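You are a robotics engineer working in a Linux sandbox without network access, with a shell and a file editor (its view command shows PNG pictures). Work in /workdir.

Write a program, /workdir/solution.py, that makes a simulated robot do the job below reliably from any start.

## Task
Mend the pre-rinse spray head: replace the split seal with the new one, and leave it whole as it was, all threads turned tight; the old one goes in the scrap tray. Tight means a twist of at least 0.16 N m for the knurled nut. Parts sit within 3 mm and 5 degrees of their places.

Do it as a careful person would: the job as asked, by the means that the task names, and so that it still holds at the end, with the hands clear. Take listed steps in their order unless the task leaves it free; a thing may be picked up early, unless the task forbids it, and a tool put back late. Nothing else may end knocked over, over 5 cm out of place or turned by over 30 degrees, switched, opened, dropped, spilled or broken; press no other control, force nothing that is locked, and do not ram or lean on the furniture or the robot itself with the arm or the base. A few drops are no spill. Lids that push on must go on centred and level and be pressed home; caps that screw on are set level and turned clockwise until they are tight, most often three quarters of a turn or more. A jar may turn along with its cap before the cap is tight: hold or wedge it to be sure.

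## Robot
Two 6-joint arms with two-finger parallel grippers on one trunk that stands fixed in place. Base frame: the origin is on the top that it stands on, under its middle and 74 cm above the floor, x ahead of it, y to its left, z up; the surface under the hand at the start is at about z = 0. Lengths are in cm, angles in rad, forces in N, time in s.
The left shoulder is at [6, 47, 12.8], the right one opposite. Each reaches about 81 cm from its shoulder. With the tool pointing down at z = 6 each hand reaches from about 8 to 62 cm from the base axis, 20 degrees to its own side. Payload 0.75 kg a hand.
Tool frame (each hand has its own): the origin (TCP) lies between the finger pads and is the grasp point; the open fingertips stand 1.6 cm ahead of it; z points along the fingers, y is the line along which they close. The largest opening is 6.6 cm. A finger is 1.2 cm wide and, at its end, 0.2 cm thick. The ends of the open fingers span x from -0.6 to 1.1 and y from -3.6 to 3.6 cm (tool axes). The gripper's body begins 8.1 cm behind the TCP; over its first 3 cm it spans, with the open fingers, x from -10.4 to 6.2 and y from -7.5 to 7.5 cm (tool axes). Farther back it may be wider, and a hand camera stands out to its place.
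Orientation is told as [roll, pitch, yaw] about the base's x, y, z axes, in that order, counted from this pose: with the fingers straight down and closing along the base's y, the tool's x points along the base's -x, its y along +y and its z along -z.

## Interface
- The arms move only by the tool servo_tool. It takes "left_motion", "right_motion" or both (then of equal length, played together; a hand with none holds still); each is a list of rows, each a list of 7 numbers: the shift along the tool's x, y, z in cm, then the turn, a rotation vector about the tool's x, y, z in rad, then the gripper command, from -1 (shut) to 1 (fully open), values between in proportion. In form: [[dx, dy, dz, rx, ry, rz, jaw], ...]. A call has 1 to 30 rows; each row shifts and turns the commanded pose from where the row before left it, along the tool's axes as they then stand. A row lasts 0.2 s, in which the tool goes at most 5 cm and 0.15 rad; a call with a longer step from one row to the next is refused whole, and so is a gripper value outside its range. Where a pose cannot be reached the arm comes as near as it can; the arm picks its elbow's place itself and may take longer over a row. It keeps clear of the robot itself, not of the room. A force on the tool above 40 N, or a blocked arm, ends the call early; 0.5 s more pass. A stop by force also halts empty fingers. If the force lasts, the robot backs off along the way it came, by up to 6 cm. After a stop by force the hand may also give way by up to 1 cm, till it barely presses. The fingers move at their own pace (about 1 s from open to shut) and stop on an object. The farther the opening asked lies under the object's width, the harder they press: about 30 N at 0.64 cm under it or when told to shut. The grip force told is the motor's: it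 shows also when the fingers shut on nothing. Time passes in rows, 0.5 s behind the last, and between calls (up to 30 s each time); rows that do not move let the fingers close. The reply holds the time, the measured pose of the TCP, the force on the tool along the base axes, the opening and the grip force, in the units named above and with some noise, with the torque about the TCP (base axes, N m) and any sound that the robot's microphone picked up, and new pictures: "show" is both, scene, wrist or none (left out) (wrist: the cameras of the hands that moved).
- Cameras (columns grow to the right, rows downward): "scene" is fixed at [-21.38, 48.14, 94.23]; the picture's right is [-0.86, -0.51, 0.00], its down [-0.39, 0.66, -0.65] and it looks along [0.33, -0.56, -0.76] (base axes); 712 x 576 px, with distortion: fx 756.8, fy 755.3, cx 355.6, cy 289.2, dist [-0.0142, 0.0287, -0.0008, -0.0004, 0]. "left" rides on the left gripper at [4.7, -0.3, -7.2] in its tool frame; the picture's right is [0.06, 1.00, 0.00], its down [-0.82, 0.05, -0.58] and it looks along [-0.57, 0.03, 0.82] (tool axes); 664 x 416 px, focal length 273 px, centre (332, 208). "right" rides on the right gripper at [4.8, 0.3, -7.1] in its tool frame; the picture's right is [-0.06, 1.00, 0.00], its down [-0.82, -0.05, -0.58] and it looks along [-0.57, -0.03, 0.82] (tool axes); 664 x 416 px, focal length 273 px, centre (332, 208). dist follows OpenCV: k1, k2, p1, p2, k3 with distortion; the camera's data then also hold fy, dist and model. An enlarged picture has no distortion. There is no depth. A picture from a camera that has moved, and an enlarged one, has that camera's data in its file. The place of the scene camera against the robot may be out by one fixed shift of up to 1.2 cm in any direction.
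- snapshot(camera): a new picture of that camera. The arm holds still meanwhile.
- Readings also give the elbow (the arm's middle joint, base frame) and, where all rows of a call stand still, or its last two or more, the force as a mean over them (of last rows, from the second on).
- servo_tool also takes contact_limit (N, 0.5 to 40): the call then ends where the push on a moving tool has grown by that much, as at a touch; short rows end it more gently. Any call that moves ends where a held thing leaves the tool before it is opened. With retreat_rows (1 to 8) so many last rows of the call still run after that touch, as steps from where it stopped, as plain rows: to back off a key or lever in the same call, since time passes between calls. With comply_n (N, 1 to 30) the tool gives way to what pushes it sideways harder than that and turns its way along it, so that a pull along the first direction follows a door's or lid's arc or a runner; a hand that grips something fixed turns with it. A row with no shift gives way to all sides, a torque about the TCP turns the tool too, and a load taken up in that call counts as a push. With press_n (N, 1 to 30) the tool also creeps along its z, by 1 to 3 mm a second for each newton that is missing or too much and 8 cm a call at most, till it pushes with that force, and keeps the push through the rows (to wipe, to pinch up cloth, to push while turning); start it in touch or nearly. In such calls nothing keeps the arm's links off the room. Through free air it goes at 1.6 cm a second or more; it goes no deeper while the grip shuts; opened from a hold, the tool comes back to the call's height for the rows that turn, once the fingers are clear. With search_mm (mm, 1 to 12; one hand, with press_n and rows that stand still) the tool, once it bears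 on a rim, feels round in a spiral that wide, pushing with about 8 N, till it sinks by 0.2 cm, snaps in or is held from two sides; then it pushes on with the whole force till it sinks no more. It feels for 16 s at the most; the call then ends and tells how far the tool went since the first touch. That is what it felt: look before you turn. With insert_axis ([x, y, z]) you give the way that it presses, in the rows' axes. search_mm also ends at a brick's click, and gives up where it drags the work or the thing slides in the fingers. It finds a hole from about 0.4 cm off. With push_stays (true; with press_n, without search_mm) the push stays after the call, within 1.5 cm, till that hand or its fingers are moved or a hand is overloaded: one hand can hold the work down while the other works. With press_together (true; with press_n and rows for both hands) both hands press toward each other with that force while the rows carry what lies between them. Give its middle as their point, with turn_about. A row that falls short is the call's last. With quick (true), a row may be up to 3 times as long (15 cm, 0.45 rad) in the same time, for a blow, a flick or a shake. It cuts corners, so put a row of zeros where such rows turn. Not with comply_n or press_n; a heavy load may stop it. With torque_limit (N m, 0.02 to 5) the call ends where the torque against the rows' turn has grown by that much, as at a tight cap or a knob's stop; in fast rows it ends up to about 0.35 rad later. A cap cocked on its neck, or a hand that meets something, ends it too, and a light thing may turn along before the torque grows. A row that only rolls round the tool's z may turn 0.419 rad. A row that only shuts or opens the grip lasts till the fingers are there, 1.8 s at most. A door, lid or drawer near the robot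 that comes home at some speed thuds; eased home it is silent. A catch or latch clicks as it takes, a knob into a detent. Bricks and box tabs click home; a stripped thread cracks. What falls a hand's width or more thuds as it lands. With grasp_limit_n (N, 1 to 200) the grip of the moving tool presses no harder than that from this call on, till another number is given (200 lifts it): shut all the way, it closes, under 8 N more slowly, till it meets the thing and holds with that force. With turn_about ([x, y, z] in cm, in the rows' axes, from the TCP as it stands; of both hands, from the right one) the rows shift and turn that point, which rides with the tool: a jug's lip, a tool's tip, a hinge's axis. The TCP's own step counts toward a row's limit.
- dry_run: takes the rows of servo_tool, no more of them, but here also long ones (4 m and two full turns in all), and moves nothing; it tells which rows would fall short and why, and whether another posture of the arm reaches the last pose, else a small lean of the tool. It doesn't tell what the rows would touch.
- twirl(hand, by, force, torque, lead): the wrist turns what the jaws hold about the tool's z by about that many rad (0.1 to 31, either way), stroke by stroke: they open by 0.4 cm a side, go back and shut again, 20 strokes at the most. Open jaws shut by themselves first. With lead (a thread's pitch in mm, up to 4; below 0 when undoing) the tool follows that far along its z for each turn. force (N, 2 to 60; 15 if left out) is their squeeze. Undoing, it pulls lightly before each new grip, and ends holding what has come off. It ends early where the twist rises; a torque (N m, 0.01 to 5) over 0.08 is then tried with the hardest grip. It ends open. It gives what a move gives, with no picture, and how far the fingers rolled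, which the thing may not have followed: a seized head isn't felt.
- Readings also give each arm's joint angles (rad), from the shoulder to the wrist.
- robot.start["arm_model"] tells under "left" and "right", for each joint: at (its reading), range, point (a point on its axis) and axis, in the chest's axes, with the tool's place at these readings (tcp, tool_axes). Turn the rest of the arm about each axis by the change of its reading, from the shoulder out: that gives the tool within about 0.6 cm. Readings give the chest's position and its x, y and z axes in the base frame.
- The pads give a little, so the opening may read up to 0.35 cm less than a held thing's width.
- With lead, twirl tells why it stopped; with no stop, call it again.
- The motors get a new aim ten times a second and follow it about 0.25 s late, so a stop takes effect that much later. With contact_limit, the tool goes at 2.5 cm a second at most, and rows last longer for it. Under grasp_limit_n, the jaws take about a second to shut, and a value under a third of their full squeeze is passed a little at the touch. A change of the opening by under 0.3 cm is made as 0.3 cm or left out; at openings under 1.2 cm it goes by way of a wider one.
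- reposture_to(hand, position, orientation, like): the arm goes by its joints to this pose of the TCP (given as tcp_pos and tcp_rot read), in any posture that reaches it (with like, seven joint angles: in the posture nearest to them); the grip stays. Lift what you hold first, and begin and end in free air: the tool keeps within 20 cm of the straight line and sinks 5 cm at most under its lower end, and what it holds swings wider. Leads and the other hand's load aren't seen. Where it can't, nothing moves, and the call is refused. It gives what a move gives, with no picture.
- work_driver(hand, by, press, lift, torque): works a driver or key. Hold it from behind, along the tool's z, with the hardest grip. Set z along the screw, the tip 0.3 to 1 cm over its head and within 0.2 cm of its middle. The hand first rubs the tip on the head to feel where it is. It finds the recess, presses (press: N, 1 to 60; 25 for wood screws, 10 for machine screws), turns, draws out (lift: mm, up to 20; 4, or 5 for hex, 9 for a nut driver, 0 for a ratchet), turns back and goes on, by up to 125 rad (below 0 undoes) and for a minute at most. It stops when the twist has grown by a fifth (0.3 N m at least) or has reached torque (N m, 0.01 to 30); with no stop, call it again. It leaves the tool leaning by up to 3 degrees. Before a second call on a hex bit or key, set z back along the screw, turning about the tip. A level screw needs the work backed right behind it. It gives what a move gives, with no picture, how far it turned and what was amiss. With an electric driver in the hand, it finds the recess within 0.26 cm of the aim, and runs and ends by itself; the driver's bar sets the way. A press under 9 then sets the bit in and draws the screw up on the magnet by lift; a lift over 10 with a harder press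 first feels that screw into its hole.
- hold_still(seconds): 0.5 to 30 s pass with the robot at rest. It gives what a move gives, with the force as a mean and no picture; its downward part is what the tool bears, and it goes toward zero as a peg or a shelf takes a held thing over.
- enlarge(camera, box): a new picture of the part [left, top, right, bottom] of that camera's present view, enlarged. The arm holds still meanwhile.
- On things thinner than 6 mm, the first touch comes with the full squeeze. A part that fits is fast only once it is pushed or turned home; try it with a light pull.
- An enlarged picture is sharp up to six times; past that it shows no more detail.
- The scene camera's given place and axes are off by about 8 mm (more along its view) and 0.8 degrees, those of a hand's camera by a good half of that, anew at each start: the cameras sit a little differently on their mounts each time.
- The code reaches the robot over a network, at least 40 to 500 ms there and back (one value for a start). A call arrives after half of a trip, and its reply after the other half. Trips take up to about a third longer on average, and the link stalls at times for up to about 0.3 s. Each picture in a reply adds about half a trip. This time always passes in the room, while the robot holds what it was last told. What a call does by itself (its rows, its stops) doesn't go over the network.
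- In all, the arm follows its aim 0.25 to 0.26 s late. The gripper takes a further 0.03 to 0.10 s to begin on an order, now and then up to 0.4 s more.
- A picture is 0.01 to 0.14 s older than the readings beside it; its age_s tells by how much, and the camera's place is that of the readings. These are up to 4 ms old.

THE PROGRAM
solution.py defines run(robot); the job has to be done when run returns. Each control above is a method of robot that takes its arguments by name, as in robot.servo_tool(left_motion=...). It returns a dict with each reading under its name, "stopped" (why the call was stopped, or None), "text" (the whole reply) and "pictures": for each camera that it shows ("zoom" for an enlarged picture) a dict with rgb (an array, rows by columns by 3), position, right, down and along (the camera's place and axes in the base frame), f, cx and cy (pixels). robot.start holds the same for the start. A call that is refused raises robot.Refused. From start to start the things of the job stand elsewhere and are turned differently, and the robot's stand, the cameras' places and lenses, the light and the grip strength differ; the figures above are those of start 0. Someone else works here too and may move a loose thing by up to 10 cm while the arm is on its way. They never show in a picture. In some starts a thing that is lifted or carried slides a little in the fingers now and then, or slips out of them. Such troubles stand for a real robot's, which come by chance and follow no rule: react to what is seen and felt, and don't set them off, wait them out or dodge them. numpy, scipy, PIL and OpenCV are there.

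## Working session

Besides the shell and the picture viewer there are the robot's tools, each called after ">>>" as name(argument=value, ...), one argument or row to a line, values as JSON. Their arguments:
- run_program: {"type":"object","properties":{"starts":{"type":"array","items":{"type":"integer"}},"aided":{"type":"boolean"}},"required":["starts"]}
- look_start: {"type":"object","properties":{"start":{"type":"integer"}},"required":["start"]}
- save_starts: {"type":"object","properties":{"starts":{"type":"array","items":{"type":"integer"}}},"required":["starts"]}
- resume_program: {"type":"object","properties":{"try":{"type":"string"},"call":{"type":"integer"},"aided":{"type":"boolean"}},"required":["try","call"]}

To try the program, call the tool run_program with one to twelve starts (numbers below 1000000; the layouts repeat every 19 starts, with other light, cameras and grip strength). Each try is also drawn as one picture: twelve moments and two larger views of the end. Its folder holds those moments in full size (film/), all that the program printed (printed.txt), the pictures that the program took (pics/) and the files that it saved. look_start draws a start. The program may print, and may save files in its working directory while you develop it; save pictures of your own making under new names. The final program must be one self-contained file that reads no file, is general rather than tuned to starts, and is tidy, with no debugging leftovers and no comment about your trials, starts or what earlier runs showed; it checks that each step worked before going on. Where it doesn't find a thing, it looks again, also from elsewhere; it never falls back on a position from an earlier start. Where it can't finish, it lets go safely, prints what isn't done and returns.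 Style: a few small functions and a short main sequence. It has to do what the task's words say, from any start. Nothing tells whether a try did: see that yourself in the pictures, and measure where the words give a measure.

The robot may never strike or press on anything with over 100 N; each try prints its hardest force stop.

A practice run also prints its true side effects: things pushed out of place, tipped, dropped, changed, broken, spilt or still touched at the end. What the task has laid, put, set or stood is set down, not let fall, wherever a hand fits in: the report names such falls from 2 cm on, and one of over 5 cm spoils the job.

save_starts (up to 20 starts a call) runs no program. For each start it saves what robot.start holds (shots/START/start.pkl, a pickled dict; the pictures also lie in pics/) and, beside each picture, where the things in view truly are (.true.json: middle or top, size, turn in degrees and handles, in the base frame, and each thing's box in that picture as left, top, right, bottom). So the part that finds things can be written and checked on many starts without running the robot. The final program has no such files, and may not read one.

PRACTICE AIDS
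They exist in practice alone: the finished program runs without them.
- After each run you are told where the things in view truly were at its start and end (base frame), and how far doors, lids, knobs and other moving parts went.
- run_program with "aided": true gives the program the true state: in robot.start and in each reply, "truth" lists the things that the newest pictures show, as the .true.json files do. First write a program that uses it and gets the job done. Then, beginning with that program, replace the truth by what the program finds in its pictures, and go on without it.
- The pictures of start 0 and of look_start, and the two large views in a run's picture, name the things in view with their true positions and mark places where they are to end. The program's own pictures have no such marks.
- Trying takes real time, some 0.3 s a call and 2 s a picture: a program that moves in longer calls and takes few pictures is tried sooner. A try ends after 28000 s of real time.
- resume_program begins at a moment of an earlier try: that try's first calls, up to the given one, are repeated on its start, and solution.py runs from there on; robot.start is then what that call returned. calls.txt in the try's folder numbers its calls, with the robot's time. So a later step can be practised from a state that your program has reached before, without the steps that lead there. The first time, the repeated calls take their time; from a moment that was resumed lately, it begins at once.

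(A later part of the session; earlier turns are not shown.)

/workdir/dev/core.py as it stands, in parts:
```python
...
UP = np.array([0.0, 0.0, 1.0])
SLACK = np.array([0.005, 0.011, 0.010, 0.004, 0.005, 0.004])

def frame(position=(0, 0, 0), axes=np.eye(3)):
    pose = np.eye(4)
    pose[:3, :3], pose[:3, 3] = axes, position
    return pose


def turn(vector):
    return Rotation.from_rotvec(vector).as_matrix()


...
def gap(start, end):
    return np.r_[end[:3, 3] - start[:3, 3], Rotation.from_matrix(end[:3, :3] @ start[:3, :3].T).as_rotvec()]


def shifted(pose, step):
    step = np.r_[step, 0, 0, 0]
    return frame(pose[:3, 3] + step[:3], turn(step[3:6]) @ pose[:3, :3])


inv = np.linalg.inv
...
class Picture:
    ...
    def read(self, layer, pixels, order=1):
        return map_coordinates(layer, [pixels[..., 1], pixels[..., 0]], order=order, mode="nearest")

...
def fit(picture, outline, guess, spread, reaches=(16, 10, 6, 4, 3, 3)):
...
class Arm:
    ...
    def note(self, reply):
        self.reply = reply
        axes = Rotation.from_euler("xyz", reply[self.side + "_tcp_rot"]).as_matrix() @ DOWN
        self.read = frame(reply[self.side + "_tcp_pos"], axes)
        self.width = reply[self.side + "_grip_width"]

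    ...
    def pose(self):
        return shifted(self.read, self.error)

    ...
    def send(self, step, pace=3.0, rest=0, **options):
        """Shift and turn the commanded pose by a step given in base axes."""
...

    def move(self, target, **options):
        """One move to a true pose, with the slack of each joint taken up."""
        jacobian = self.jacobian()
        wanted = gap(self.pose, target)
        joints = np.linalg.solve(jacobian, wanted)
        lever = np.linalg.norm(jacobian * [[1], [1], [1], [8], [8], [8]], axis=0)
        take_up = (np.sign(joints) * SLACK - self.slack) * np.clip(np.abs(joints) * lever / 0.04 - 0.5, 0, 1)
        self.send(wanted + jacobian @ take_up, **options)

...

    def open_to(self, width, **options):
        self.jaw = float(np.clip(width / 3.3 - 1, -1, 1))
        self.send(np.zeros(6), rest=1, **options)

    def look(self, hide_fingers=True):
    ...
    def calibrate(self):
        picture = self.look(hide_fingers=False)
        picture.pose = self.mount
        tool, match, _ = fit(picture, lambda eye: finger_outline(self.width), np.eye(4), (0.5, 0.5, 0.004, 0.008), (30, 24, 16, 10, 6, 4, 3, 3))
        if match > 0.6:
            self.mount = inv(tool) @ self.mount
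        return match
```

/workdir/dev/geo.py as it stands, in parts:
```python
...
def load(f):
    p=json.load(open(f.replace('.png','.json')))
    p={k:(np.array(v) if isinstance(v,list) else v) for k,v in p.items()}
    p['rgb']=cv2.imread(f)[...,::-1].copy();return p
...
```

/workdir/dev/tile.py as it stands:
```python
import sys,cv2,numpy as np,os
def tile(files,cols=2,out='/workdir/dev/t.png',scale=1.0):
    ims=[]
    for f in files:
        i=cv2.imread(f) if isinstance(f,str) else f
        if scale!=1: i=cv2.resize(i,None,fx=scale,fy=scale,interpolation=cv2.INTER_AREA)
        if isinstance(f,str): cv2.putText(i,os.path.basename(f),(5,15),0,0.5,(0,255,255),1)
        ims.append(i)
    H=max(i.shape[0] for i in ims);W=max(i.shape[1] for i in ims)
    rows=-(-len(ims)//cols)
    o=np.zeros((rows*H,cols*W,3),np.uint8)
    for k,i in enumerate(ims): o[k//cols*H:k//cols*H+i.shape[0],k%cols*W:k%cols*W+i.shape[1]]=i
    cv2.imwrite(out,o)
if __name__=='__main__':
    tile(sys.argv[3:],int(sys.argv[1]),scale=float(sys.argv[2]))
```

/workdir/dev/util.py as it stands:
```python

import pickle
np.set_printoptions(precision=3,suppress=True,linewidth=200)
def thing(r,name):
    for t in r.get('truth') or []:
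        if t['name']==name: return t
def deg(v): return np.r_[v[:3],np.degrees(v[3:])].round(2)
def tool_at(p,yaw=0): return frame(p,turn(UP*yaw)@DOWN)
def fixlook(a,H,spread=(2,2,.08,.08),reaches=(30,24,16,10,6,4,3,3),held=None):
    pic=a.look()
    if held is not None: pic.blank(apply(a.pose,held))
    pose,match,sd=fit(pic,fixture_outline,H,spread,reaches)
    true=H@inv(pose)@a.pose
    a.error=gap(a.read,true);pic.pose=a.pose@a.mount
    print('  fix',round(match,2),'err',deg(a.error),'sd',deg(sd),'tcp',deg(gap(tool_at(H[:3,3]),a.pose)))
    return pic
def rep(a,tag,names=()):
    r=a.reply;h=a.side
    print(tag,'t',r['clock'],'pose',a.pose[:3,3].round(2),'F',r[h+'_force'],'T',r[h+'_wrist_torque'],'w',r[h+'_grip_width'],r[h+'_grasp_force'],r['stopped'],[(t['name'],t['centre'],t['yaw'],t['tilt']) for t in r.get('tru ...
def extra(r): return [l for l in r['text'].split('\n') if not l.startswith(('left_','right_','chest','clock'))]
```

```bash
cd /workdir; python3 - <<'E'
s=open('dev/core.py').read()
s=s.replace("SLACK = np.array([0.005, 0.011, 0.010, 0.004, 0.005, 0.004])","SLACK = np.array([0.0017, 0.013, 0.003, 0, 0, 0])")
a=s.index("    def move(self, target");b=s.index("    def open_to")
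s=s[:a]+'''    def move(self, target, wrist=True, **options):
        """One move to a true pose, with the slack of each joint taken up."""
        jacobian, wanted = self.jacobian(), gap(self.pose, target)
        joints = np.linalg.solve(jacobian, wanted)
        if not wrist:
            joints = np.r_[np.linalg.solve(jacobian[:3, :3], wanted[:3]), 0, 0, 0]
        effect = np.abs(joints) * np.linalg.norm(jacobian[:3], axis=0)
        take_up = (np.sign(joints) * SLACK - self.slack) * np.clip(effect / [0.03, 0.1, 0.03, 1, 1, 1] - 1, 0, 1)
        self.send((wanted if wrist else jacobian @ joints) + jacobian @ take_up, **options)

    def settle(self, target, within=0.05, height=0.15, lean=0.02, tries=10):
        for n in range(tries):
            miss = np.abs(gap(self.pose, target))
            if np.hypot(*miss[:2]) < within and miss[2] < height and miss[3:].max() < lean:
                return n
            self.move(target, wrist=miss[3:].max() > lean or miss[:3].max() > 0.8)
        return -1

'''+s[b:]
open('dev/core.py','w').write(s)
E
cat dev/core.py dev/util.py > solution.py; cat >> solution.py <<'E'
def run(robot):
    c=np.array(thing(robot.start,'knurled nut')['centre'])*[1,1,0];H=frame(c)
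    a=Arm(robot,'right' if c[1]<0 else 'left')
    a.move(tool_at(c+[0,0,23]));a.move(tool_at(c+[0,0,19]))
    a.calibrate()
    fixlook(a,H)
    rng=np.random.default_rng(0)
    for k in range(6):
        a.move(tool_at(c+[0,0,18]))
        T=tool_at(c+[*rng.normal(0,.3,2),15+rng.normal(0,.5)])
        n=a.settle(T);o=[n,deg(gap(T,a.pose))[:3]]
        T=shifted(T,[*rng.normal(0,.15,2),-.3]);n=a.settle(T);o+=[n,deg(gap(T,a.pose))]
        for i in range(3):
            T=shifted(T,[0,0,-.25]);a.move(T,wrist=False);o.append(deg(gap(T,a.pose))[:3])
        print(*o)
E
```

```text
(no output)
```

>>> run_program(
  starts=[14,18],
  aided=true,
)

```text
start 14: the program ran to its end; ended at 99 s after 101 calls; force stops 0; side effects: none; picture: runs/010_start14/film.png
truly, at the start (base frame, cm): new seal middle [12.6, -9.2, 0.5], turned 152.0 degrees; spray face middle [22.5, 2.0, 8.4], turned -90.0 degrees; bumper ring middle [22.5, 2.0, 7.7], turned -90.0 degrees; knurled nut middle [22.5, 2.0, 9.9], turned -90.0 degrees; spray scrap top [19.7, 31.0, 0.4], turned -116.0 degrees; scrap tray middle [19.7, 31.0, 1.3], turned -116.0 degrees; leaflet middle [56.7, 3.6, 13.3], turned -87.0 degrees; tap spares box middle [61.5, -44.0, 5.0], turned -95.0 degrees
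truly, at the end (base frame, cm): new seal middle [12.6, -9.2, 0.5], turned 152.0 degrees; spray face middle [22.5, 2.0, 8.4], turned -90.0 degrees; bumper ring middle [22.5, 2.0, 7.7], turned -90.0 degrees; knurled nut middle [22.5, 2.0, 9.9], turned -90.0 degrees; spray scrap top [19.7, 31.0, 0.4], turned -116.0 degrees; scrap tray middle [19.7, 31.0, 1.3], turned -116.0 degrees; leaflet middle [56.7, 3.6, 13.3], turned -87.0 degrees; tap spares box middle [61.5, -44.0, 5.0], turned -95.0 degrees
  fix 1.0 err [-0.34  0.15  0.29 -1.57  1.83 -2.14] sd [0.01 0.01 0.04 0.38 0.42 0.12] tcp [-0.33 -0.02 18.89 -0.53  2.32 -2.4 ]
9 [-0.01 -0.01 -0.07] 2 [ 0.01  0.03  0.    0.07 -0.26  0.07] [-0.01 -0.06 -0.11] [-0.03 -0.09  0.13] [-0.05 -0.03  0.1 ]
5 [ 0.02  0.03 -0.02] 4 [ 0.01  0.02  0.01  0.23  0.13 -0.23] [-0.    0.13 -0.07] [ 0.01  0.11 -0.15] [0.02 0.05 0.05]
-1 [-0.09 -0.01 -0.04] 7 [-0.04  0.03  0.06  0.47  0.14 -0.11] [-0.01 -0.03  0.41] [-0.01 -0.05  0.35] [-0.02 -0.06  0.16]
7 [-0.02 -0.02 -0.03] 6 [-0.03  0.01 -0.04  0.19  0.14  0.17] [-0.01 -0.03  0.25] [ 0.02 -0.04  0.42] [-0.01  0.08  0.27]
4 [-0.02  0.01  0.08] 3 [-0.    0.05  0.01  0.35  0.25 -0.06] [0.01 0.05 0.26] [0.02 0.02 0.16] [ 0.05 -0.05  0.07]
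7 [-0.01 -0.01 -0.01] 9 [-0.02  0.04 -0.09  0.64  0.02  0.01] [-0.09  0.01  0.1 ] [-0.06  0.   -0.11] [ 0.   -0.03  0.05]

start 18: the program ran to its end; ended at 86 s after 92 calls; force stops 0; side effects: none; picture: runs/010_start18/film.png
truly, at the start (base frame, cm): new seal middle [16.0, -20.8, 0.5], turned 78.0 degrees; spray face middle [22.5, -13.0, 8.4], turned -90.0 degrees; bumper ring middle [22.5, -13.0, 7.7], turned -90.0 degrees; knurled nut middle [22.5, -13.0, 9.9], turned -90.0 degrees; spray scrap top [20.6, 10.9, 0.4], turned -56.0 degrees; leaflet middle [62.2, -6.6, 13.3], turned -89.0 degrees
truly, at the end (base frame, cm): new seal middle [16.0, -20.8, 0.5], turned 78.0 degrees; spray face middle [22.5, -13.0, 8.4], turned -90.0 degrees; bumper ring middle [22.5, -13.0, 7.7], turned -90.0 degrees; knurled nut middle [22.5, -13.0, 9.9], turned -90.0 degrees; spray scrap top [20.6, 10.9, 0.4], turned -56.0 degrees; scrap tray middle [20.6, 10.9, 1.3], turned -56.0 degrees; leaflet middle [62.2, -6.6, 13.3], turned -89.0 degrees
  fix 1.0 err [ 0.19 -0.2   0.2  -0.78 -1.08  1.15] sd [0.01 0.01 0.04 0.38 0.4  0.1 ] tcp [ 0.25 -0.25 19.18 -1.06 -1.48  1.04]
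-1 [-0.07 -0.06  0.04] 3 [-0.03  0.02 -0.02 -0.13  0.12 -0.17] [-0.    0.06  0.21] [ 0.14  0.03 -0.04] [ 0.11 -0.01  0.09]
6 [-0.01  0.03 -0.14] 4 [-0.    0.03  0.11  0.04 -0.28  0.06] [ 0.05 -0.02  0.2 ] [ 0.06 -0.03  0.08] [ 0.02 -0.01  0.  ]
-1 [-0.    0.02 -0.12] 4 [ 0.04  0.01  0.1  -0.36  0.12  0.06] [0.06 0.01 0.36] [ 0.    0.06 -0.02] [-0.04  0.05 -0.  ]
4 [-0.03 -0.04  0.05] 5 [ 0.05 -0.01 -0.03 -0.6   0.41  0.17] [0.07 0.06 0.06] [-0.    0.05 -0.1 ] [-0.04 -0.01  0.1 ]
2 [-0.01  0.    0.04] 4 [-0.01  0.03 -0.12 -0.83  0.46  0.17] [-0.    0.05  0.15] [0.07 0.07 0.12] [ 0.09  0.06 -0.2 ]
8 [ 0.   -0.03 -0.14] 4 [-0.03 -0.03 -0.09 -0.88  0.52  0.17] [0.05 0.11 0.11] [ 0.05  0.11 -0.05] [-0.03  0.01 -0.06]
```

```bash
cd /workdir; cat dev/core.py dev/util.py > solution.py; cat >> solution.py <<'E'
def run(robot):
    c=np.array(thing(robot.start,'knurled nut')['centre'])*[1,1,0];H=frame(c)
    a=Arm(robot,'right' if c[1]<0 else 'left');h=a.side
    a.move(tool_at(c+[0,0,23]));a.move(tool_at(c+[0,0,19]))
    a.calibrate()
    fixlook(a,H)
    a.open_to(3.8)
    a.settle(tool_at(c+[.1,0,13.5]),.15,.3);fixlook(a,H,reaches=(10,6,4,3,3))
    a.settle(tool_at(c+[.1,0,11.5]));fixlook(a,H,reaches=(10,6,4,3,3))
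    N=['knurled nut']
    rep(a,'at',N)
    for k in range(4):
        a.note(robot.twirl(hand=h,by=-6.28,force=15,lead=-1.0));rep(a,'twirl',N);print(extra(a.reply),a.reply[h+'_tcp_rot'])
        r=robot.snapshot(camera=h);print(thing(r,N[0]))
        if a.reply[h+'_grasp_force']>3: break
E
```

```text
(no output)
```

>>> run_program(
  starts=[18],
  aided=true,
)

```text
start 18: the program ran to its end; ended at 67 s after 17 calls; force stops 0; side effects: spray nut is still touched; picture: runs/011_start18/film.png
truly, at the start (base frame, cm): new seal middle [16.0, -20.8, 0.5], turned 78.0 degrees; spray face middle [22.5, -13.0, 8.4], turned -90.0 degrees; bumper ring middle [22.5, -13.0, 7.7], turned -90.0 degrees; knurled nut middle [22.5, -13.0, 9.9], turned -90.0 degrees; spray scrap top [20.6, 10.9, 0.4], turned -56.0 degrees; leaflet middle [62.2, -6.6, 13.3], turned -89.0 degrees
truly, at the end (base frame, cm): new seal middle [16.0, -20.8, 0.5], turned 78.0 degrees; spray face middle [22.5, -13.0, 8.4], turned -90.0 degrees; bumper ring middle [22.5, -13.0, 7.7], turned -90.0 degrees; knurled nut middle [22.5, -13.0, 10.0], turned 130.0 degrees; spray scrap top [20.6, 10.9, 0.4], turned -56.0 degrees; scrap tray middle [20.6, 10.9, 1.3], turned -56.0 degrees; leaflet middle [62.2, -6.6, 13.3], turned -89.0 degrees
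  fix 1.0 err [ 0.18 -0.22  0.19 -0.73 -1.05  1.21] sd [0.01 0.01 0.03 0.38 0.41 0.1 ] tcp [ 0.27 -0.11 19.07 -0.84 -1.57  1.1 ]
  fix 1.0 err [ 0.18 -0.1   0.18 -0.82 -1.02  1.49] sd [0.01 0.01 0.02 0.3  0.29 0.09] tcp [ 0.18  0.17 13.45 -0.3   0.06  0.28]
  fix 1.0 err [ 0.16 -0.1   0.14 -0.81 -0.96  1.6 ] sd [0.01 0.01 0.02 0.3  0.25 0.09] tcp [ 0.07 -0.03 11.45  0.01  0.12  0.11]
at t 15.7 pose [ 22.57 -13.03  11.45] F [0.9, 4.2, -4.5] T [0.04, -0.07, 0.0] w 3.81 0.1 None [('knurled nut', [22.5, -13.0, 9.9], -90.0, 0)]
twirl t 66.8 pose [ 22.31 -13.06  11.31] F [-0.8, 0.1, 0.4] T [0.13, 0.09, -0.05] w 2.41 12.9 the arm has no room for the strokes [('knurled nut', [22.5, -13.0, 10.0], 130.0, 0)]
['fingers rolled: -3.892', 'strokes: 5', 'stopped: the arm has no room for the strokes'] [-0.026, 0.009, -2.602]
{'name': 'knurled nut', 'centre': [22.5, -13.0, 10.0], 'size': [2.5, 2.5, 2.1], 'yaw': 130.0, 'tilt': 0, 'foot_top_z': [9.0, 11.1]}
```

```bash
cd /workdir; cat runs/011_start18/calls.txt | tail -4; ls runs/011_start18/film; python3 dev/tile.py 4 0.6 $(ls runs/011_start18/film/* | tail -11 | head -8)
```

```text
14 14.8 s servo_tool
15 15.7 s servo_tool
16 66.8 s twirl
17 66.9 s snapshot
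00_0s.png
01_0s.png
02_5s.png
03_5s.png
04_10s.png
05_10s.png
06_16s.png
07_16s.png
08_67s.png
09_67s.png
10_67s.png
11_67s.png
```

View /workdir/dev/t.png

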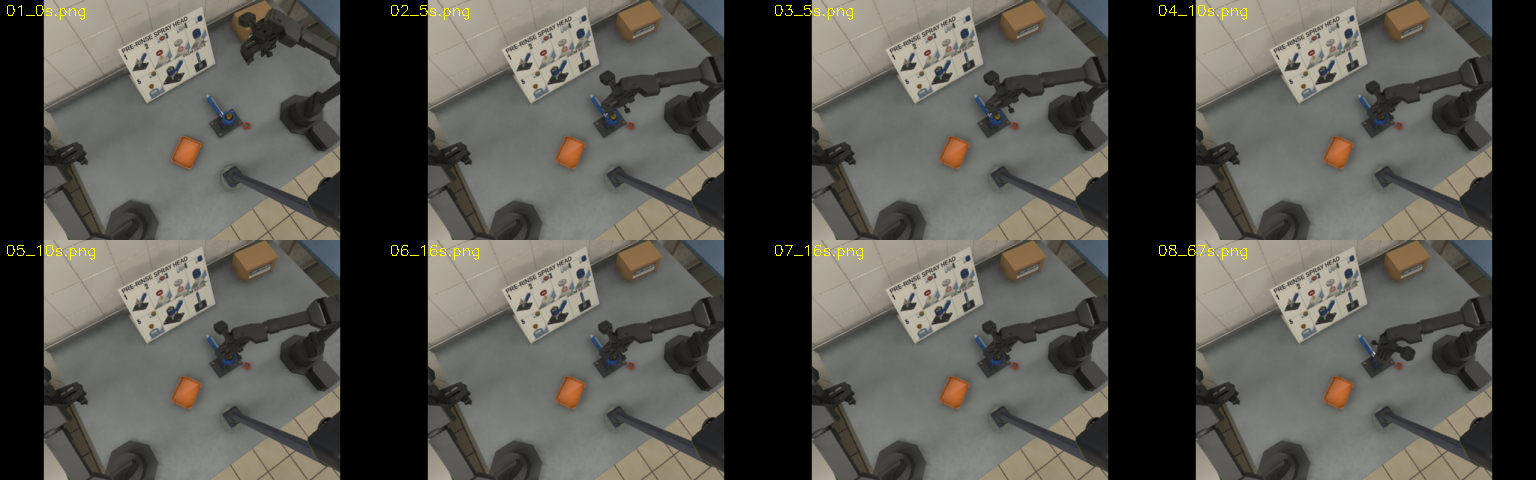

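```bash
cd /workdir; python3 - <<'E'
s=open('dev/core.py').read()
s=s.replace('''    def open_to(''','''    def roll(self, angle, pace=0.3, **options):
        count = int(np.ceil(abs(angle) / pace))
        rows = [[0, 0, 0, 0, 0, float(angle / count), self.jaw]] * count
        before = self.read
        self.note(self.robot.servo_tool(**{self.side + "_motion": rows}, **options))
        rolled = gap(before, self.read)[3:] @ before[:3, 2]
        self.aim = self.aim @ frame(axes=turn(UP * (rolled if self.reply["stopped"] else angle)))
        return rolled

    def open_to(''')
open('dev/core.py','w').write(s)
E
cat dev/core.py dev/util.py > solution.py; cat >> solution.py <<'E'
def run(robot):
    c=np.array(thing(robot.start,'knurled nut')['centre'])*[1,1,0];H=frame(c)
    a=Arm(robot,'right' if c[1]<0 else 'left');h=a.side
    a.move(tool_at(c+[0,0,23]));a.move(tool_at(c+[0,0,19]))
    a.calibrate()
    fixlook(a,H)
    a.open_to(3.8)
    a.settle(tool_at(c+[.1,0,13.5]),.15,.3);fixlook(a,H,reaches=(10,6,4,3,3))
    N=['knurled nut'];z=0
    a.roll(1.3)
    for k in range(12):
        a.settle(tool_at(c+[0,0,11.5+z],-1.3),.08)
        a.open_to(0,grasp_limit_n=20)
        r=a.roll(-2.6,show='wrist');rep(a,'turned %.2f'%r,N)
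        z0=a.read[2,3]
        a.send(np.array([0,0,2.2,0,0,0.]),pace=.6,rest=1,show='wrist');rep(a,'  pulled %.2f'%(a.read[2,3]-z0),N)
        if a.read[2,3]-z0>.4: break
        a.send(np.array([0,0,-1.4,0,0,0.]))
        z=thing(robot.snapshot(camera=h),N[0])['centre'][2]-9.9
        a.open_to(3.6);a.roll(2.6)
    a.send(np.array([0,0,2.2,0,0,0.]),pace=.6,rest=1,show='wrist');rep(a,'up',N)
    a.move(tool_at(a.pose[:3,3]),show='wrist');rep(a,'up',N)
E
```

```text
(no output)
```

>>> run_program(
  starts=[18],
  aided=true,
)

```text
start 18: the program ran to its end; ended at 31 s after 23 calls; force stops 0; side effects: none; picture: runs/012_start18/film.png
truly, at the start (base frame, cm): new seal middle [16.0, -20.8, 0.5], turned 78.0 degrees; spray face middle [22.5, -13.0, 8.4], turned -90.0 degrees; bumper ring middle [22.5, -13.0, 7.7], turned -90.0 degrees; knurled nut middle [22.5, -13.0, 9.9], turned -90.0 degrees; spray scrap top [20.6, 10.9, 0.4], turned -56.0 degrees; leaflet middle [62.2, -6.6, 13.3], turned -89.0 degrees
truly, at the end (base frame, cm): new seal middle [16.0, -20.8, 0.5], turned 78.0 degrees; spray face middle [22.5, -13.0, 8.4], turned -90.0 degrees; bumper ring middle [22.5, -13.0, 7.7], turned -90.0 degrees; knurled nut middle [22.5, -13.0, 10.0], turned 59.0 degrees; spray scrap top [20.6, 10.9, 0.4], turned -56.0 degrees; scrap tray middle [20.6, 10.9, 1.3], turned -56.0 degrees; leaflet middle [62.2, -6.6, 13.3], turned -89.0 degrees
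  fix 1.0 err [ 0.09 -0.09  0.2  -1.13 -1.32  1.16] sd [0.01 0.01 0.04 0.39 0.44 0.11] tcp [ 0.18  0.05 19.14 -1.13 -1.84  1.05]
  fix 1.0 err [ 0.15 -0.12  0.16 -0.82 -1.04  1.52] sd [0.01 0.01 0.02 0.3  0.28 0.09] tcp [ 0.22  0.01 13.39 -0.01  0.56  0.48]
turned -2.59 t 23.5 pose [ 22.35 -13.13  11.56] F [-4.9, -9.7, 6.8] T [-0.24, 0.11, -0.03] w 2.35 19.0 None [('knurled nut', [22.5, -13.0, 10.0], 58.0, 0)]
  pulled 0.73 t 25.3 pose [ 22.31 -13.13  12.29] F [-3.5, -8.5, -14.9] T [0.27, -0.06, 0.0] w 2.35 18.9 None [('knurled nut', [22.5, -13.0, 10.0], 59.0, 0)]
up t 27.3 pose [ 22.44 -12.84  14.11] F [0.6, 0.8, 0.5] T [-0.06, 0.08, 0.02] w 0.0 9.2 stopped in row 4 (right hand): the held thing left the tool; the commanded pose is now the measured one [('knurled nut', [22.5, -13.0, 10.0], 59.0, 0)]
up t 30.4 pose [ 22.43 -12.87  13.11] F [5.6, 10.3, 0.0] T [-0.16, 0.12, -0.04] w 0.0 8.6 None [('knurled nut', [22.5, -13.0, 10.0], 59.0, 0)]
```

```bash
cd /workdir; dev/pr 18 | head -14
```

```text
/workdir/runs/012_start18
  fix 1.0 err [ 0.09 -0.09  0.2  -1.13 -1.32  1.16] sd [0.01 0.01 0.04 0.39 0.44 0.11] tcp [ 0.18  0.05 19.14 -1.13 -1.84  1.05]
  fix 1.0 err [ 0.15 -0.12  0.16 -0.82 -1.04  1.52] sd [0.01 0.01 0.02 0.3  0.28 0.09] tcp [ 0.22  0.01 13.39 -0.01  0.56  0.48]
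turned -2.59 t 23.5 pose [ 22.35 -13.13  11.56] F [-4.9, -9.7, 6.8] T [-0.24, 0.11, -0.03] w 2.35 19.0 None [('knurled nut', [22.5, -13.0, 10.0], 58.0, 0)]
  pulled 0.73 t 25.3 pose [ 22.31 -13.13  12.29] F [-3.5, -8.5, -14.9] T [0.27, -0.06, 0.0] w 2.35 18.9 None [('knurled nut', [22.5, -13.0, 10.0], 59.0, 0)]
up t 27.3 pose [ 22.44 -12.84  14.11] F [0.6, 0.8, 0.5] T [-0.06, 0.08, 0.02] w 0.0 9.2 stopped in row 4 (right hand): the held thing left the tool; the commanded pose is now the measured one [('knurled nut', [22.5, -13.
up t 30.4 pose [ 22.43 -12.87  13.11] F [5.6, 10.3, 0.0] T [-0.16, 0.12, -0.04] w 0.0 8.6 None [('knurled nut', [22.5, -13.0, 10.0], 59.0, 0)]
```

```bash
cd /workdir; cat > dev/c1.py <<'E'
from dev.core import *
from dev.geo import load
from dev.tile import tile
import glob
np.set_printoptions(precision=2,suppress=True,linewidth=200)
fs=sorted(glob.glob('runs/012_start18/pics/*_right.png'))[-4:-1]
H=frame([22.5,-13,0])
for f in fs:
    p=Picture(load(f));pose,m,sd=fit(p,fixture_outline,H,(1,1,.04,.04),(16,10,6,4,3,3));t=H@inv(pose)@p.pose
    print(f,m,p.pose[:3,3],t[:3,3],np.degrees(gap(p.pose,t)[3:]))
tile([cv2.resize(cv2.imread(f)[40:260,190:490],None,fx=1.7,fy=1.7) for f in fs],3)
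E
python3 -m dev.c1
```

```text
runs/012_start18/pics/024_right.png 0.9090909090909091 [ 20.61 -17.5   18.59] [ 21.05 -17.53  18.79] [-1.63 -0.17 -0.94]
runs/012_start18/pics/025_right.png 0.9411764705882353 [ 20.66 -17.4   19.44] [ 21.41 -17.48  19.63] [-1.57  0.13  0.91]
runs/012_start18/pics/026_right.png 0.9863013698630136 [ 20.82 -17.11  21.2 ] [ 21.35 -17.15  21.39] [-1.77 -0.5   0.87]
```

View /workdir/dev/t.png

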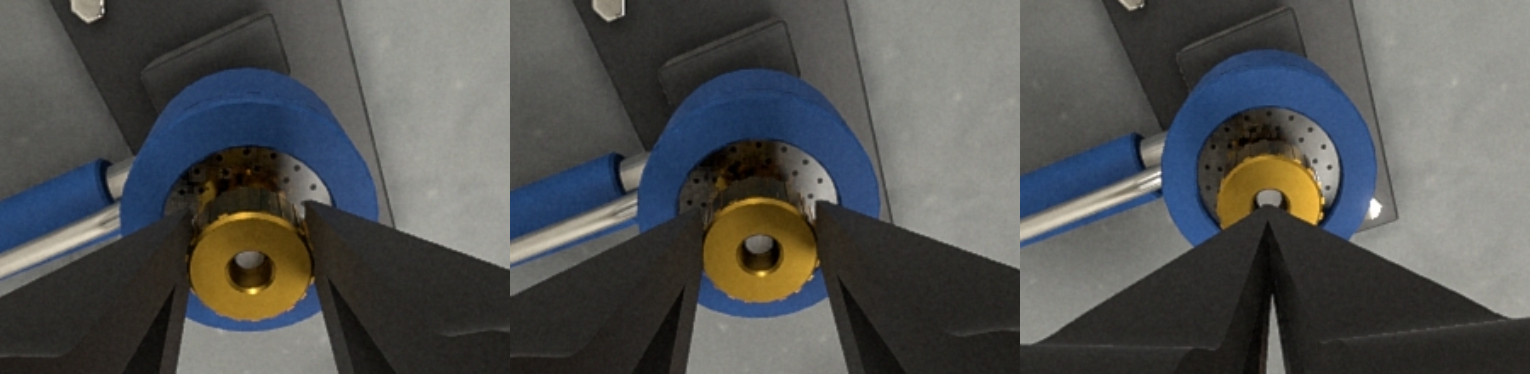

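```bash
cd /workdir; cat dev/core.py dev/util.py > solution.py; cat >> solution.py <<'E'
def run(robot):
    c=np.array(thing(robot.start,'knurled nut')['centre'])*[1,1,0];H=frame(c)
    a=Arm(robot,'right' if c[1]<0 else 'left');h=a.side
    a.move(tool_at(c+[0,0,23]));a.move(tool_at(c+[0,0,19]))
    a.calibrate()
    fixlook(a,H)
    a.open_to(3.8)
    a.settle(tool_at(c+[.1,0,13.5]),.15,.3);fixlook(a,H,reaches=(10,6,4,3,3))
    N=['knurled nut'];z=0;zs=[]
    a.roll(1.3)
    for k in range(16):
        a.settle(tool_at(c+[0,0,11.5+z],-1.3),.08,.25)
        a.open_to(0)
        r=a.roll(-2.6,show='wrist');rep(a,'turned %.2f'%r,N);print(extra(a.reply)[1:])
        z=thing(a.reply,N[0])['centre'][2]-9.9;zs.append(z)
        if len(zs)>4 and zs[-1]<=zs[-4]+.01 or thing(a.reply,N[0])['tilt']>3: break
        a.open_to(3.6);a.roll(2.6)
    a.send(np.array([0,0,2.2,0,0,0.]),pace=.6,rest=1,show='wrist');rep(a,'up',N)
    a.send(np.array([0,0,2.2,0,0,0.]),pace=.6,rest=1,show='wrist');rep(a,'up',N)
    a.move(tool_at(a.pose[:3,3]),show='wrist');rep(a,'up',N)
E
```

```text
(no output)
```

>>> run_program(
  starts=[18],
  aided=true,
)

```text
start 18: the program ran to its end; ended at 166 s after 94 calls; force stops 0; side effects: none; picture: runs/013_start18/film.png
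truly, at the start (base frame, cm): new seal middle [16.0, -20.8, 0.5], turned 78.0 degrees; spray face middle [22.5, -13.0, 8.4], turned -90.0 degrees; bumper ring middle [22.5, -13.0, 7.7], turned -90.0 degrees; knurled nut middle [22.5, -13.0, 9.9], turned -90.0 degrees; spray scrap top [20.6, 10.9, 0.4], turned -56.0 degrees; leaflet middle [62.2, -6.6, 13.3], turned -89.0 degrees
truly, at the end (base frame, cm): new seal middle [16.0, -20.8, 0.5], turned 78.0 degrees; spray face middle [22.5, -13.0, 8.4], turned -90.0 degrees; bumper ring middle [22.5, -13.0, 7.7], turned -90.0 degrees; knurled nut middle [22.5, -13.0, 10.7], turned 122.0 degrees; spray scrap top [20.6, 10.9, 0.4], turned -56.0 degrees; scrap tray middle [20.6, 10.9, 1.3], turned -56.0 degrees; leaflet middle [62.2, -6.6, 13.3], turned -89.0 degrees
 42.7 pose [ 22.38 -13.02  11.85] F [1.1, 5.1, -0.5] T [-0.23, 0.2, -0.07] w 2.35 32.6 None [('knurled nut', [22.5, -13.0, 10.1], 146.0, 0)]
[]
turned -2.59 t 52.2 pose [ 22.37 -13.06  11.89] F [-2.2, -3.2, 8.2] T [0.15, -0.05, -0.06] w 2.35 32.9 None [('knurled nut', [22.5, -13.0, 10.2], -64.0, 0)]
[]
turned -2.59 t 61.6 pose [ 22.4  -13.05  11.82] F [-4.4, -4.5, 6.5] T [0.12, -0.18, -0.07] w 2.35 32.8 None [('knurled nut', [22.5, -13.0, 10.2], 85.0, 0)]
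[]
turned -2.59 t 70.3 pose [ 22.37 -13.08  11.84] F [-3.6, -5.7, 5.5] T [0.12, -0.15, -0.01] w 2.35 33.4 None [('knurled nut', [22.5, -13.0, 10.3], -125.0, 0)]
[]
turned -2.59 t 79.1 pose [ 22.36 -13.07  11.81] F [-3.8, -4.2, 5.0] T [0.13, -0.06, -0.02] w 2.35 33.2 None [('knurled nut', [22.5, -13.0, 10.3], 24.0, 0)]
[]
turned -2.59 t 87.2 pose [ 22.4  -13.04  11.83] F [-3.1, -2.6, 8.2] T [-0.04, -0.08, 0.0] w 2.35 33.3 None [('knurled nut', [22.5, -13.0, 10.4], 172.0, 0)]
[]
turned -2.59 t 97.6 pose [ 22.39 -12.99  11.88] F [5.4, 13.6, 0.1] T [-0.08, 0.11, 0.0] w 2.38 32.3 None [('knurled nut', [22.5, -13.0, 10.5], -39.0, 0)]
[]
turned -2.59 t 107.2 pose [ 22.38 -13.03  12.21] F [-1.0, -1.7, 0.0] T [0.14, 0.24, -0.04] w 2.38 32.8 None [('knurled nut', [22.5, -13.0, 10.5], 108.0, 0)]
[]
turned -2.59 t 115.8 pose [ 22.37 -13.    12.29] F [-4.6, -9.2, 0.6] T [0.27, 0.0, -0.05] w 2.38 32.6 None [('knurled nut', [22.5, -13.0, 10.6], -103.0, 0)]
[]
turned -2.59 t 124.7 pose [ 22.37 -13.09  12.21] F [-6.5, -7.6, 1.3] T [0.13, -0.16, -0.07] w 2.38 32.5 None [('knurled nut', [22.5, -13.0, 10.6], 43.0, 0)]
[]
turned -2.59 t 133.1 pose [ 22.35 -13.07  12.24] F [-3.8, -5.2, 5.6] T [0.03, -0.12, -0.05] w 2.38 33.2 None [('knurled nut', [22.5, -13.0, 10.7], -171.0, 0)]
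[]
turned -2.59 t 144.1 pose [ 22.41 -13.04  12.25] F [0.2, 3.0, -0.4] T [0.15, -0.13, 0.01] w 2.38 32.9 None [('knurled nut', [22.5, -13.0, 10.7], -24.0, 0)]
[]
turned -2.60 t 155.3 pose [ 22.38 -13.02  12.44] F [-1.8, -2.9, 0.3] T [-0.12, 0.14, -0.03] w 2.35 33.1 None [('knurled nut', [22.5, -13.0, 10.7], 123.0, 0)]
[]
up t 160.9 pose [ 22.47 -12.86  13.95] F [-0.3, 0.3, -7.5] T [0.24, -0.06, 0.0] w 3.64 0.1 None [('knurled nut', [22.5, -13.0, 10.7], 122.0, 0)]
up t 162.6 pose [ 22.48 -12.81  16.07] F [0.5, 0.0, -6.8] T [0.26, -0.09, 0.02] w 3.64 0.0 None [('knurled nut', [22.5, -13.0, 10.7], 122.0, 0)]
up t 165.6 pose [ 22.59 -12.83  16.48] F [-3.8, -11.2, -4.0] T [0.25, -0.08, -0.03] w 3.64 0.0 None [('knurled nut', [22.5, -13.0, 10.7], 122.0, 0)]
```

```bash
cd /workdir; dev/pr 18 | grep -v '^\[\]' | head -12
```

```text
/workdir/runs/013_start18
  fix 1.0 err [ 0.18 -0.22  0.19 -0.73 -1.05  1.21] sd [0.01 0.01 0.03 0.38 0.41 0.1 ] tcp [ 0.27 -0.11 19.07 -0.84 -1.57  1.1 ]
  fix 1.0 err [ 0.18 -0.1   0.18 -0.82 -1.02  1.49] sd [0.01 0.01 0.02 0.3  0.29 0.09] tcp [ 0.18  0.17 13.45 -0.3   0.06  0.28]
turned -2.58 t 15.2 pose [ 22.42 -12.98  11.6 ] F [-0.5, -0.2, 8.3] T [-0.03, -0.19, -0.02] w 2.31 33.0 None [('knurled nut', [22.5, -13.0, 10.0], 58.0, 0)]
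turned -2.59 t 23.6 pose [ 22.43 -12.99  11.52] F [-0.4, -0.4, 8.6] T [0.01, -0.23, -0.06] w 2.35 32.9 None [('knurled nut', [22.5, -13.0, 10.0], -153.0, 0)]
turned -2.59 t 32.4 pose [ 22.44 -12.93  11.4 ] F [-3.4, -1.3, 1.2] T [0.12, -0.37, -0.01] w 2.35 33.0 None [('knurled nut', [22.5, -13.0, 10.1], -3.0, 0)]
turned -2.59 t 42.7 pose [ 22.38 -13.02  11.85] F [1.1, 5.1, -0.5] T [-0.23, 0.2, -0.07] w 2.35 32.6 None [('knurled nut', [22.5, -13.0, 10.1], 146.0, 0)]
turned -2.59 t 52.2 pose [ 22.37 -13.06  11.89] F [-2.2, -3.2, 8.2] T [0.15, -0.05, -0.06] w 2.35 32.9 None [('knurled nut', [22.5, -13.0, 10.2], -64.0, 0)]
turned -2.59 t 61.6 pose [ 22.4  -13.05  11.82] F [-4.4, -4.5, 6.5] T [0.12, -0.18, -0.07] w 2.35 32.8 None [('knurled nut', [22.5, -13.0, 10.2], 85.0, 0)]
turned -2.59 t 70.3 pose [ 22.37 -13.08  11.84] F [-3.6, -5.7, 5.5] T [0.12, -0.15, -0.01] w 2.35 33.4 None [('knurled nut', [22.5, -13.0, 10.3], -125.0, 0)]
turned -2.59 t 79.1 pose [ 22.36 -13.07  11.81] F [-3.8, -4.2, 5.0] T [0.13, -0.06, -0.02] w 2.35 33.2 None [('knurled nut', [22.5, -13.0, 10.3], 24.0, 0)]
turned -2.59 t 87.2 pose [ 22.4  -13.04  11.83] F [-3.1, -2.6, 8.2] T [-0.04, -0.08, 0.0] w 2.35 33.3 None [('knurled nut', [22.5, -13.0, 10.4], 172.0, 0)]
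```

```bash
cd /workdir; tail -6 runs/013_start18/calls.txt; cat >> dev/util.py <<'E'
class Resumed:
    """robot wrapper for resumed practice: fills in what robot.start lacks."""
    def __init__(s,robot,start):
        s._r=robot;s.Refused=robot.Refused
        print('start keys',[k for k in robot.start if not k.startswith(('left_','right_'))])
        st=dict(robot.start)
        if 'arm_model' not in st: st['arm_model']=ARM_MODEL
        z=[[0,0,0,0,0,0,1]]
        st['pictures']={c:robot.snapshot(camera=c)['pictures'][c] for c in('left','right','scene')}
        s.start=st
    def __getattr__(s,k): return getattr(s._r,k)
E
python3 -c "
import pickle
print('ARM_MODEL=',pickle.load(open('shots/18/start.pkl','rb'))['arm_model'])" >> dev/util.py
cat dev/core.py dev/util.py > solution.py; cat >> solution.py <<'E'
def run(robot):
    robot=Resumed(robot,18)
    c=np.array([22.5,-13,0]);H=frame(c)
    a=Arm(robot,'right');h=a.side
    a.open_to(6.6);a.move(tool_at(c+[0,0,16]))
    a.calibrate()
    fixlook(a,H)
    a.open_to(3.8)
    a.settle(tool_at(c+[.1,0,14.5]),.15,.3);fixlook(a,H,reaches=(10,6,4,3,3))
    N=['knurled nut'];z=0.8;zs=[]
    a.roll(1.5)
    for k in range(16):
        a.settle(tool_at(c+[0,0,11.5+z],-1.5),.08,.25)
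        a.open_to(0)
        r=a.roll(-3,show='wrist');t=thing(a.reply,N[0]);print(a.reply['clock'],t['centre'],t['yaw'],t['tilt'],a.reply['stopped'],extra(a.reply)[1:])
        z=t['centre'][2]-9.9;zs.append(z)
        if len(zs)>3 and zs[-1]<=zs[-4]+.01 or t['tilt']>3: break
        a.open_to(3.6);a.roll(3)
    a.send(np.array([0,0,2.2,0,0,0.]),pace=.6,rest=1,show='wrist');rep(a,'up',N)
    a.send(np.array([0,0,2.2,0,0,0.]),pace=.6,rest=1,show='wrist');rep(a,'up',N)
    a.move(tool_at(a.pose[:3,3]),show='wrist');rep(a,'up',N)
E
```

```text
89 155.3 s servo_tool
90 156.7 s servo_tool
91 159.2 s servo_tool
92 160.9 s servo_tool
93 162.6 s servo_tool
94 165.6 s servo_tool
```

>>> resume_program(
  try="013_start18",
  call=94,
  aided=true,
)

```text
start 18: the program ran to its end; ended at 227 s after 44 calls; force stops 0; side effects: spray nut is still touched; picture: runs/014_start18/film.png
truly, at the start (base frame, cm): new seal middle [16.0, -20.8, 0.5], turned 78.0 degrees; spray face middle [22.5, -13.0, 8.4], turned -90.0 degrees; bumper ring middle [22.5, -13.0, 7.7], turned -90.0 degrees; knurled nut middle [22.5, -13.0, 9.9], turned -90.0 degrees; spray scrap top [20.6, 10.9, 0.4], turned -56.0 degrees; leaflet middle [62.2, -6.6, 13.3], turned -89.0 degrees
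truly, at the end (base frame, cm): new seal middle [16.0, -20.8, 0.5], turned 78.0 degrees; spray face middle [22.5, -13.0, 8.4], turned -90.0 degrees; bumper ring middle [22.5, -13.0, 7.7], turned -90.0 degrees; knurled nut middle [22.8, -13.1, 14.0], turned -10.0 degrees; spray scrap top [20.6, 10.9, 0.4], turned -56.0 degrees; scrap tray middle [20.6, 10.9, 1.3], turned -56.0 degrees; leaflet middle [62.2, -6.6, 13.3], turned -89.0 degrees
start keys ['stopped', 'text', 'clock', "right joints allow a turn about the tool's z of", 'chest position', 'chest axes', 'truth', 'pictures', 'arm_model']
  fix 1.0 err [ 0.22 -0.13  0.19 -0.97 -1.17  1.29] sd [0.01 0.01 0.03 0.35 0.34 0.1 ] tcp [ 0.23  0.05 15.67 -1.77 -0.54  1.11]
  fix 1.0 err [ 0.2  -0.12  0.15 -0.92 -1.02  1.42] sd [0.01 0.01 0.03 0.33 0.3  0.1 ] tcp [-0.04  0.01 14.46 -0.11 -0.16  0.61]
184.7 [22.5, -13.0, 10.7] -68.0 1 None []
200.7 [22.5, -13.0, 10.7] 101.0 1 None []
210.8 [22.5, -13.0, 10.7] -88.0 0 None []
220.3 [22.5, -13.0, 10.7] 82.0 0 None []
up t 222.0 pose [ 22.43 -13.06  13.55] F [-1.9, -3.4, -5.6] T [0.25, -0.08, -0.05] w 2.38 32.9 None [('knurled nut', [22.6, -13.1, 11.9], 82.0, 1)]
up t 223.8 pose [ 22.49 -12.98  15.34] F [0.4, 1.1, -7.8] T [0.25, -0.07, -0.02] w 2.38 33.1 None [('knurled nut', [22.6, -13.1, 13.7], 82.0, 2)]
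up t 227.1 pose [ 22.61 -13.    15.66] F [2.9, 6.1, -1.8] T [0.26, -0.07, -0.02] w 2.35 33.3 None [('knurled nut', [22.8, -13.1, 14.0], -10.0, 4)]
```

```bash
cd /workdir; sed -i '/^ARM_MODEL/d; /ARM_MODEL$/d; /start keys/d' dev/util.py
cat dev/core.py dev/util.py > solution.py; cat >> solution.py <<'E'
def run(robot):
    robot=Resumed(robot,18)
    c=np.array([22.5,-13,0]);H=frame(c)
    a=Arm(robot,'right');h=a.side;a.jaw=-1
    a.mount=frame([4.776,0.091,-7.05],Rotation.from_matrix(np.array([[-0.059,0.998,-0.003],[-0.823,-0.05,-0.566],[-0.565,-0.032,0.824]]).T).as_matrix())
    fixlook(a,H)
    def put(name,xy,z,w):
        N=[name]
        a.move(tool_at([*xy,16]));a.settle(tool_at([*xy,z+1]),.2,.3);a.look();rep(a,'over',N)
        for d in (.6,.3,0,-.2,-.4):
            a.move(tool_at([*xy,z+d]),wrist=False);print('  ',d,a.pose[2,3].round(2)-z,a.reply[h+'_force'])
        a.look();rep(a,'down',N);a.open_to(w);a.look();rep(a,'open',N)
        a.move(tool_at([*xy,z+3]));a.open_to(6.6);a.look();a.move(tool_at([*xy,z+8]));a.look();rep(a,'up',N);a.move(tool_at([*xy,17]))
    def take(name,tip,w,f):
        N=[name]
        a.move(tool_at(c+[0,0,17]));a.open_to(w);a.settle(tool_at(c+[.3,0,12.8]),.1,.3);fixlook(a,H,reaches=(10,6,4,3,3))
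        robot.enlarge(camera=h,box=[190,0,490,188]);print(a.reply['truth'][:5])
        a.settle(tool_at(c+[.3,0,tip+1.6]),.08);fixlook(a,H,reaches=(10,6,4,3,3))
        a.open_to(0,grasp_limit_n=f);a.look();rep(a,'grip',N)
        for d in (.4,1,2,3,5):
            a.move(tool_at(c+[.3,0,tip+1.6+d]),pace=.5,show='wrist');rep(a,'  lift',N)
        a.settle(tool_at(c+[.3,0,16]),.2,.3);a.look();rep(a,'held',N)
    put('knurled nut',(24,-27),2.6,3.6)
    a.calibrate()
    take('bumper ring',7.5,6.6,15)
    put('bumper ring',(33,-24),3.1,6.6)
    take('spray face',8.0,5.6,15)
    put('spray face',(33,-34),1.7,5.6)
    take('split seal',7.15,4.6,5)
    put('split seal',(22,-36),1.75,4.6)
    a.move(tool_at(c+[0,0,17]));a.settle(tool_at(c+[.3,0,12.8]),.1,.3);fixlook(a,H,reaches=(10,6,4,3,3));robot.enlarge(camera=h,box=[190,0,490,188])
    a.move(tool_at(c+[-7,0,13]));a.look();robot.enlarge(camera=h,box=[190,160,490,348])
    a.move(tool_at(c+[-7,0,20]));a.move(tool_at([20,-47,30]));robot.snapshot(camera='scene');robot.enlarge(camera='scene',box=[420,180,620,340])
E
```

```text
(no output)
```

>>> resume_program(
  try="014_start18",
  call=138,
  aided=true,
)

```text
start 18: the program ran to its end; ended at 397 s after 149 calls; force stops 3, the hardest at 52 N; side effects: none; picture: runs/015_start18/film.png
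truly, at the start (base frame, cm): new seal middle [16.0, -20.8, 0.5], turned 78.0 degrees; spray face middle [22.5, -13.0, 8.4], turned -90.0 degrees; bumper ring middle [22.5, -13.0, 7.7], turned -90.0 degrees; knurled nut middle [22.5, -13.0, 9.9], turned -90.0 degrees; spray scrap top [20.6, 10.9, 0.4], turned -56.0 degrees; leaflet middle [62.2, -6.6, 13.3], turned -89.0 degrees
truly, at the end (base frame, cm): new seal middle [16.0, -20.8, 0.5], turned 78.0 degrees; spray face middle [32.6, -34.0, 0.5], turned -89.0 degrees; bumper ring middle [32.5, -24.0, 1.7], turned -89.0 degrees; knurled nut middle [24.0, -26.8, 1.1], turned -12.0 degrees; split seal middle [22.5, -13.0, 7.5], turned -105.0 degrees; spray scrap top [20.6, 10.9, 0.4], turned -56.0 degrees
': [5.8, 5.8, 3.4], 'yaw': -89.0, 'tilt': 0, 'foot_top_z': [0.0, 3.4]}, {'name': 'knurled nut', 'centre': [24.0, -26.8, 1.1], 'size': [2.5, 2.5, 2.1], 'yaw': -12.0, 'tilt': 0, 'foot_top_z': [0.0, 2.1]}, {'name': 'split seal', 'centre': [22.5, -13.0, 7.5], 'size': [3.6, 3.6, 0.9], 'yaw': -90.0, 'tilt': 0, 'foot_top_z': [7.0, 7.9]}]
  fix 1.0 err [ 0.14 -0.07  0.14 -0.93 -1.22  1.78] sd [0.01 0.01 0.02 0.28 0.2  0.08] tcp [0.25 0.05 8.62 0.06 0.38 0.45]
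grip t 351.4 pose [ 22.75 -12.93   8.63] F [-2.7, -7.9, 2.1] T [0.26, -0.08, -0.05] w 3.57 5.1 None [('split seal', [22.5, -12.9, 7.5], -90.0, 0)]
  lift t 352.7 pose [ 22.68 -12.95   8.66] F [1.4, 0.1, -6.2] T [0.15, -0.03, 0.0] w 3.57 5.3 None [('split seal', [22.5, -12.9, 7.5], -91.0, 1)]
  lift t 354.1 pose [ 22.75 -12.91   9.55] F [-1.1, 0.9, -7.5] T [0.27, -0.1, -0.04] w 3.57 5.7 None [('split seal', [22.6, -12.9, 8.4], -91.0, 1)]
  lift t 355.5 pose [ 22.95 -12.96  10.78] F [0.0, 0.9, -7.1] T [0.28, -0.07, 0.01] w 3.57 5.3 None [('split seal', [22.8, -13.0, 9.6], -91.0, 1)]
  lift t 357.6 pose [ 22.78 -13.01  11.73] F [1.5, 3.3, -7.8] T [0.21, -0.2, 0.01] w 3.37 6.9 None [('split seal', [22.6, -13.0, 10.4], -91.0, 0)]
  lift t 359.9 pose [ 22.74 -12.89  13.83] F [-1.8, -3.1, -1.5] T [0.24, -0.04, 0.02] w 1.33 0.0 stopped in row 5 (right hand): the held thing left the tool; the commanded pose is now the measured one [('split seal', [22.5, -13.0, 7.5], -105.0, 0)]
held t 362.6 pose [ 22.87 -12.96  15.91] F [0.2, 1.0, -7.2] T [0.21, -0.14, -0.03] w 0.0 15.4 None [('split seal', [22.5, -13.0, 7.5], -105.0, 0)]
over t 367.6 pose [ 21.93 -35.79   2.75] F [0.8, -1.6, 6.3] T [-0.08, 0.25, 0.01] w 0.0 15.3 None [('split seal', [22.5, -13.0, 7.5], -105.0, 0)]
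   0.6 0.3999999999999999 [-7.3, -3.7, 1.4]
   0.3 0.27 [-7.2, -4.3, 2.1]
   0 0.0 [-6.8, -4.0, 1.3]
   -0.2 -0.020000000000000018 [-14.2, -9.4, 17.6]
   -0.4 -0.010000000000000009 [-2.1, -0.1, 7.7]
down t 373.5 pose [ 22.02 -35.98   1.75] F [-1.3, -0.4, 4.3] T [0.09, -0.22, 0.04] w 0.0 15.6 None [('split seal', [22.5, -13.0, 7.5], -105.0, 0)]
open t 376.0 pose [ 22.07 -37.58   1.95] F [2.1, -6.7, 9.3] T [0.23, -0.01, -0.05] w 4.45 0.0 None [('split seal', [22.5, -13.0, 7.5], -105.0, 0)]
up t 381.3 pose [ 21.71 -36.03   9.65] F [2.9, -0.2, -7.4] T [0.21, -0.19, -0.01] w 6.6 0.1 None [('split seal', [22.5, -13.0, 7.5], -105.0, 0)]
  fix 1.0 err [ 0.21 -0.13  0.16 -0.95 -1.36  1.46] sd [0.01 0.01 0.02 0.28 0.25 0.08] tcp [ 0.29 -0.09 12.58 -0.64  0.34 -0.04]
```

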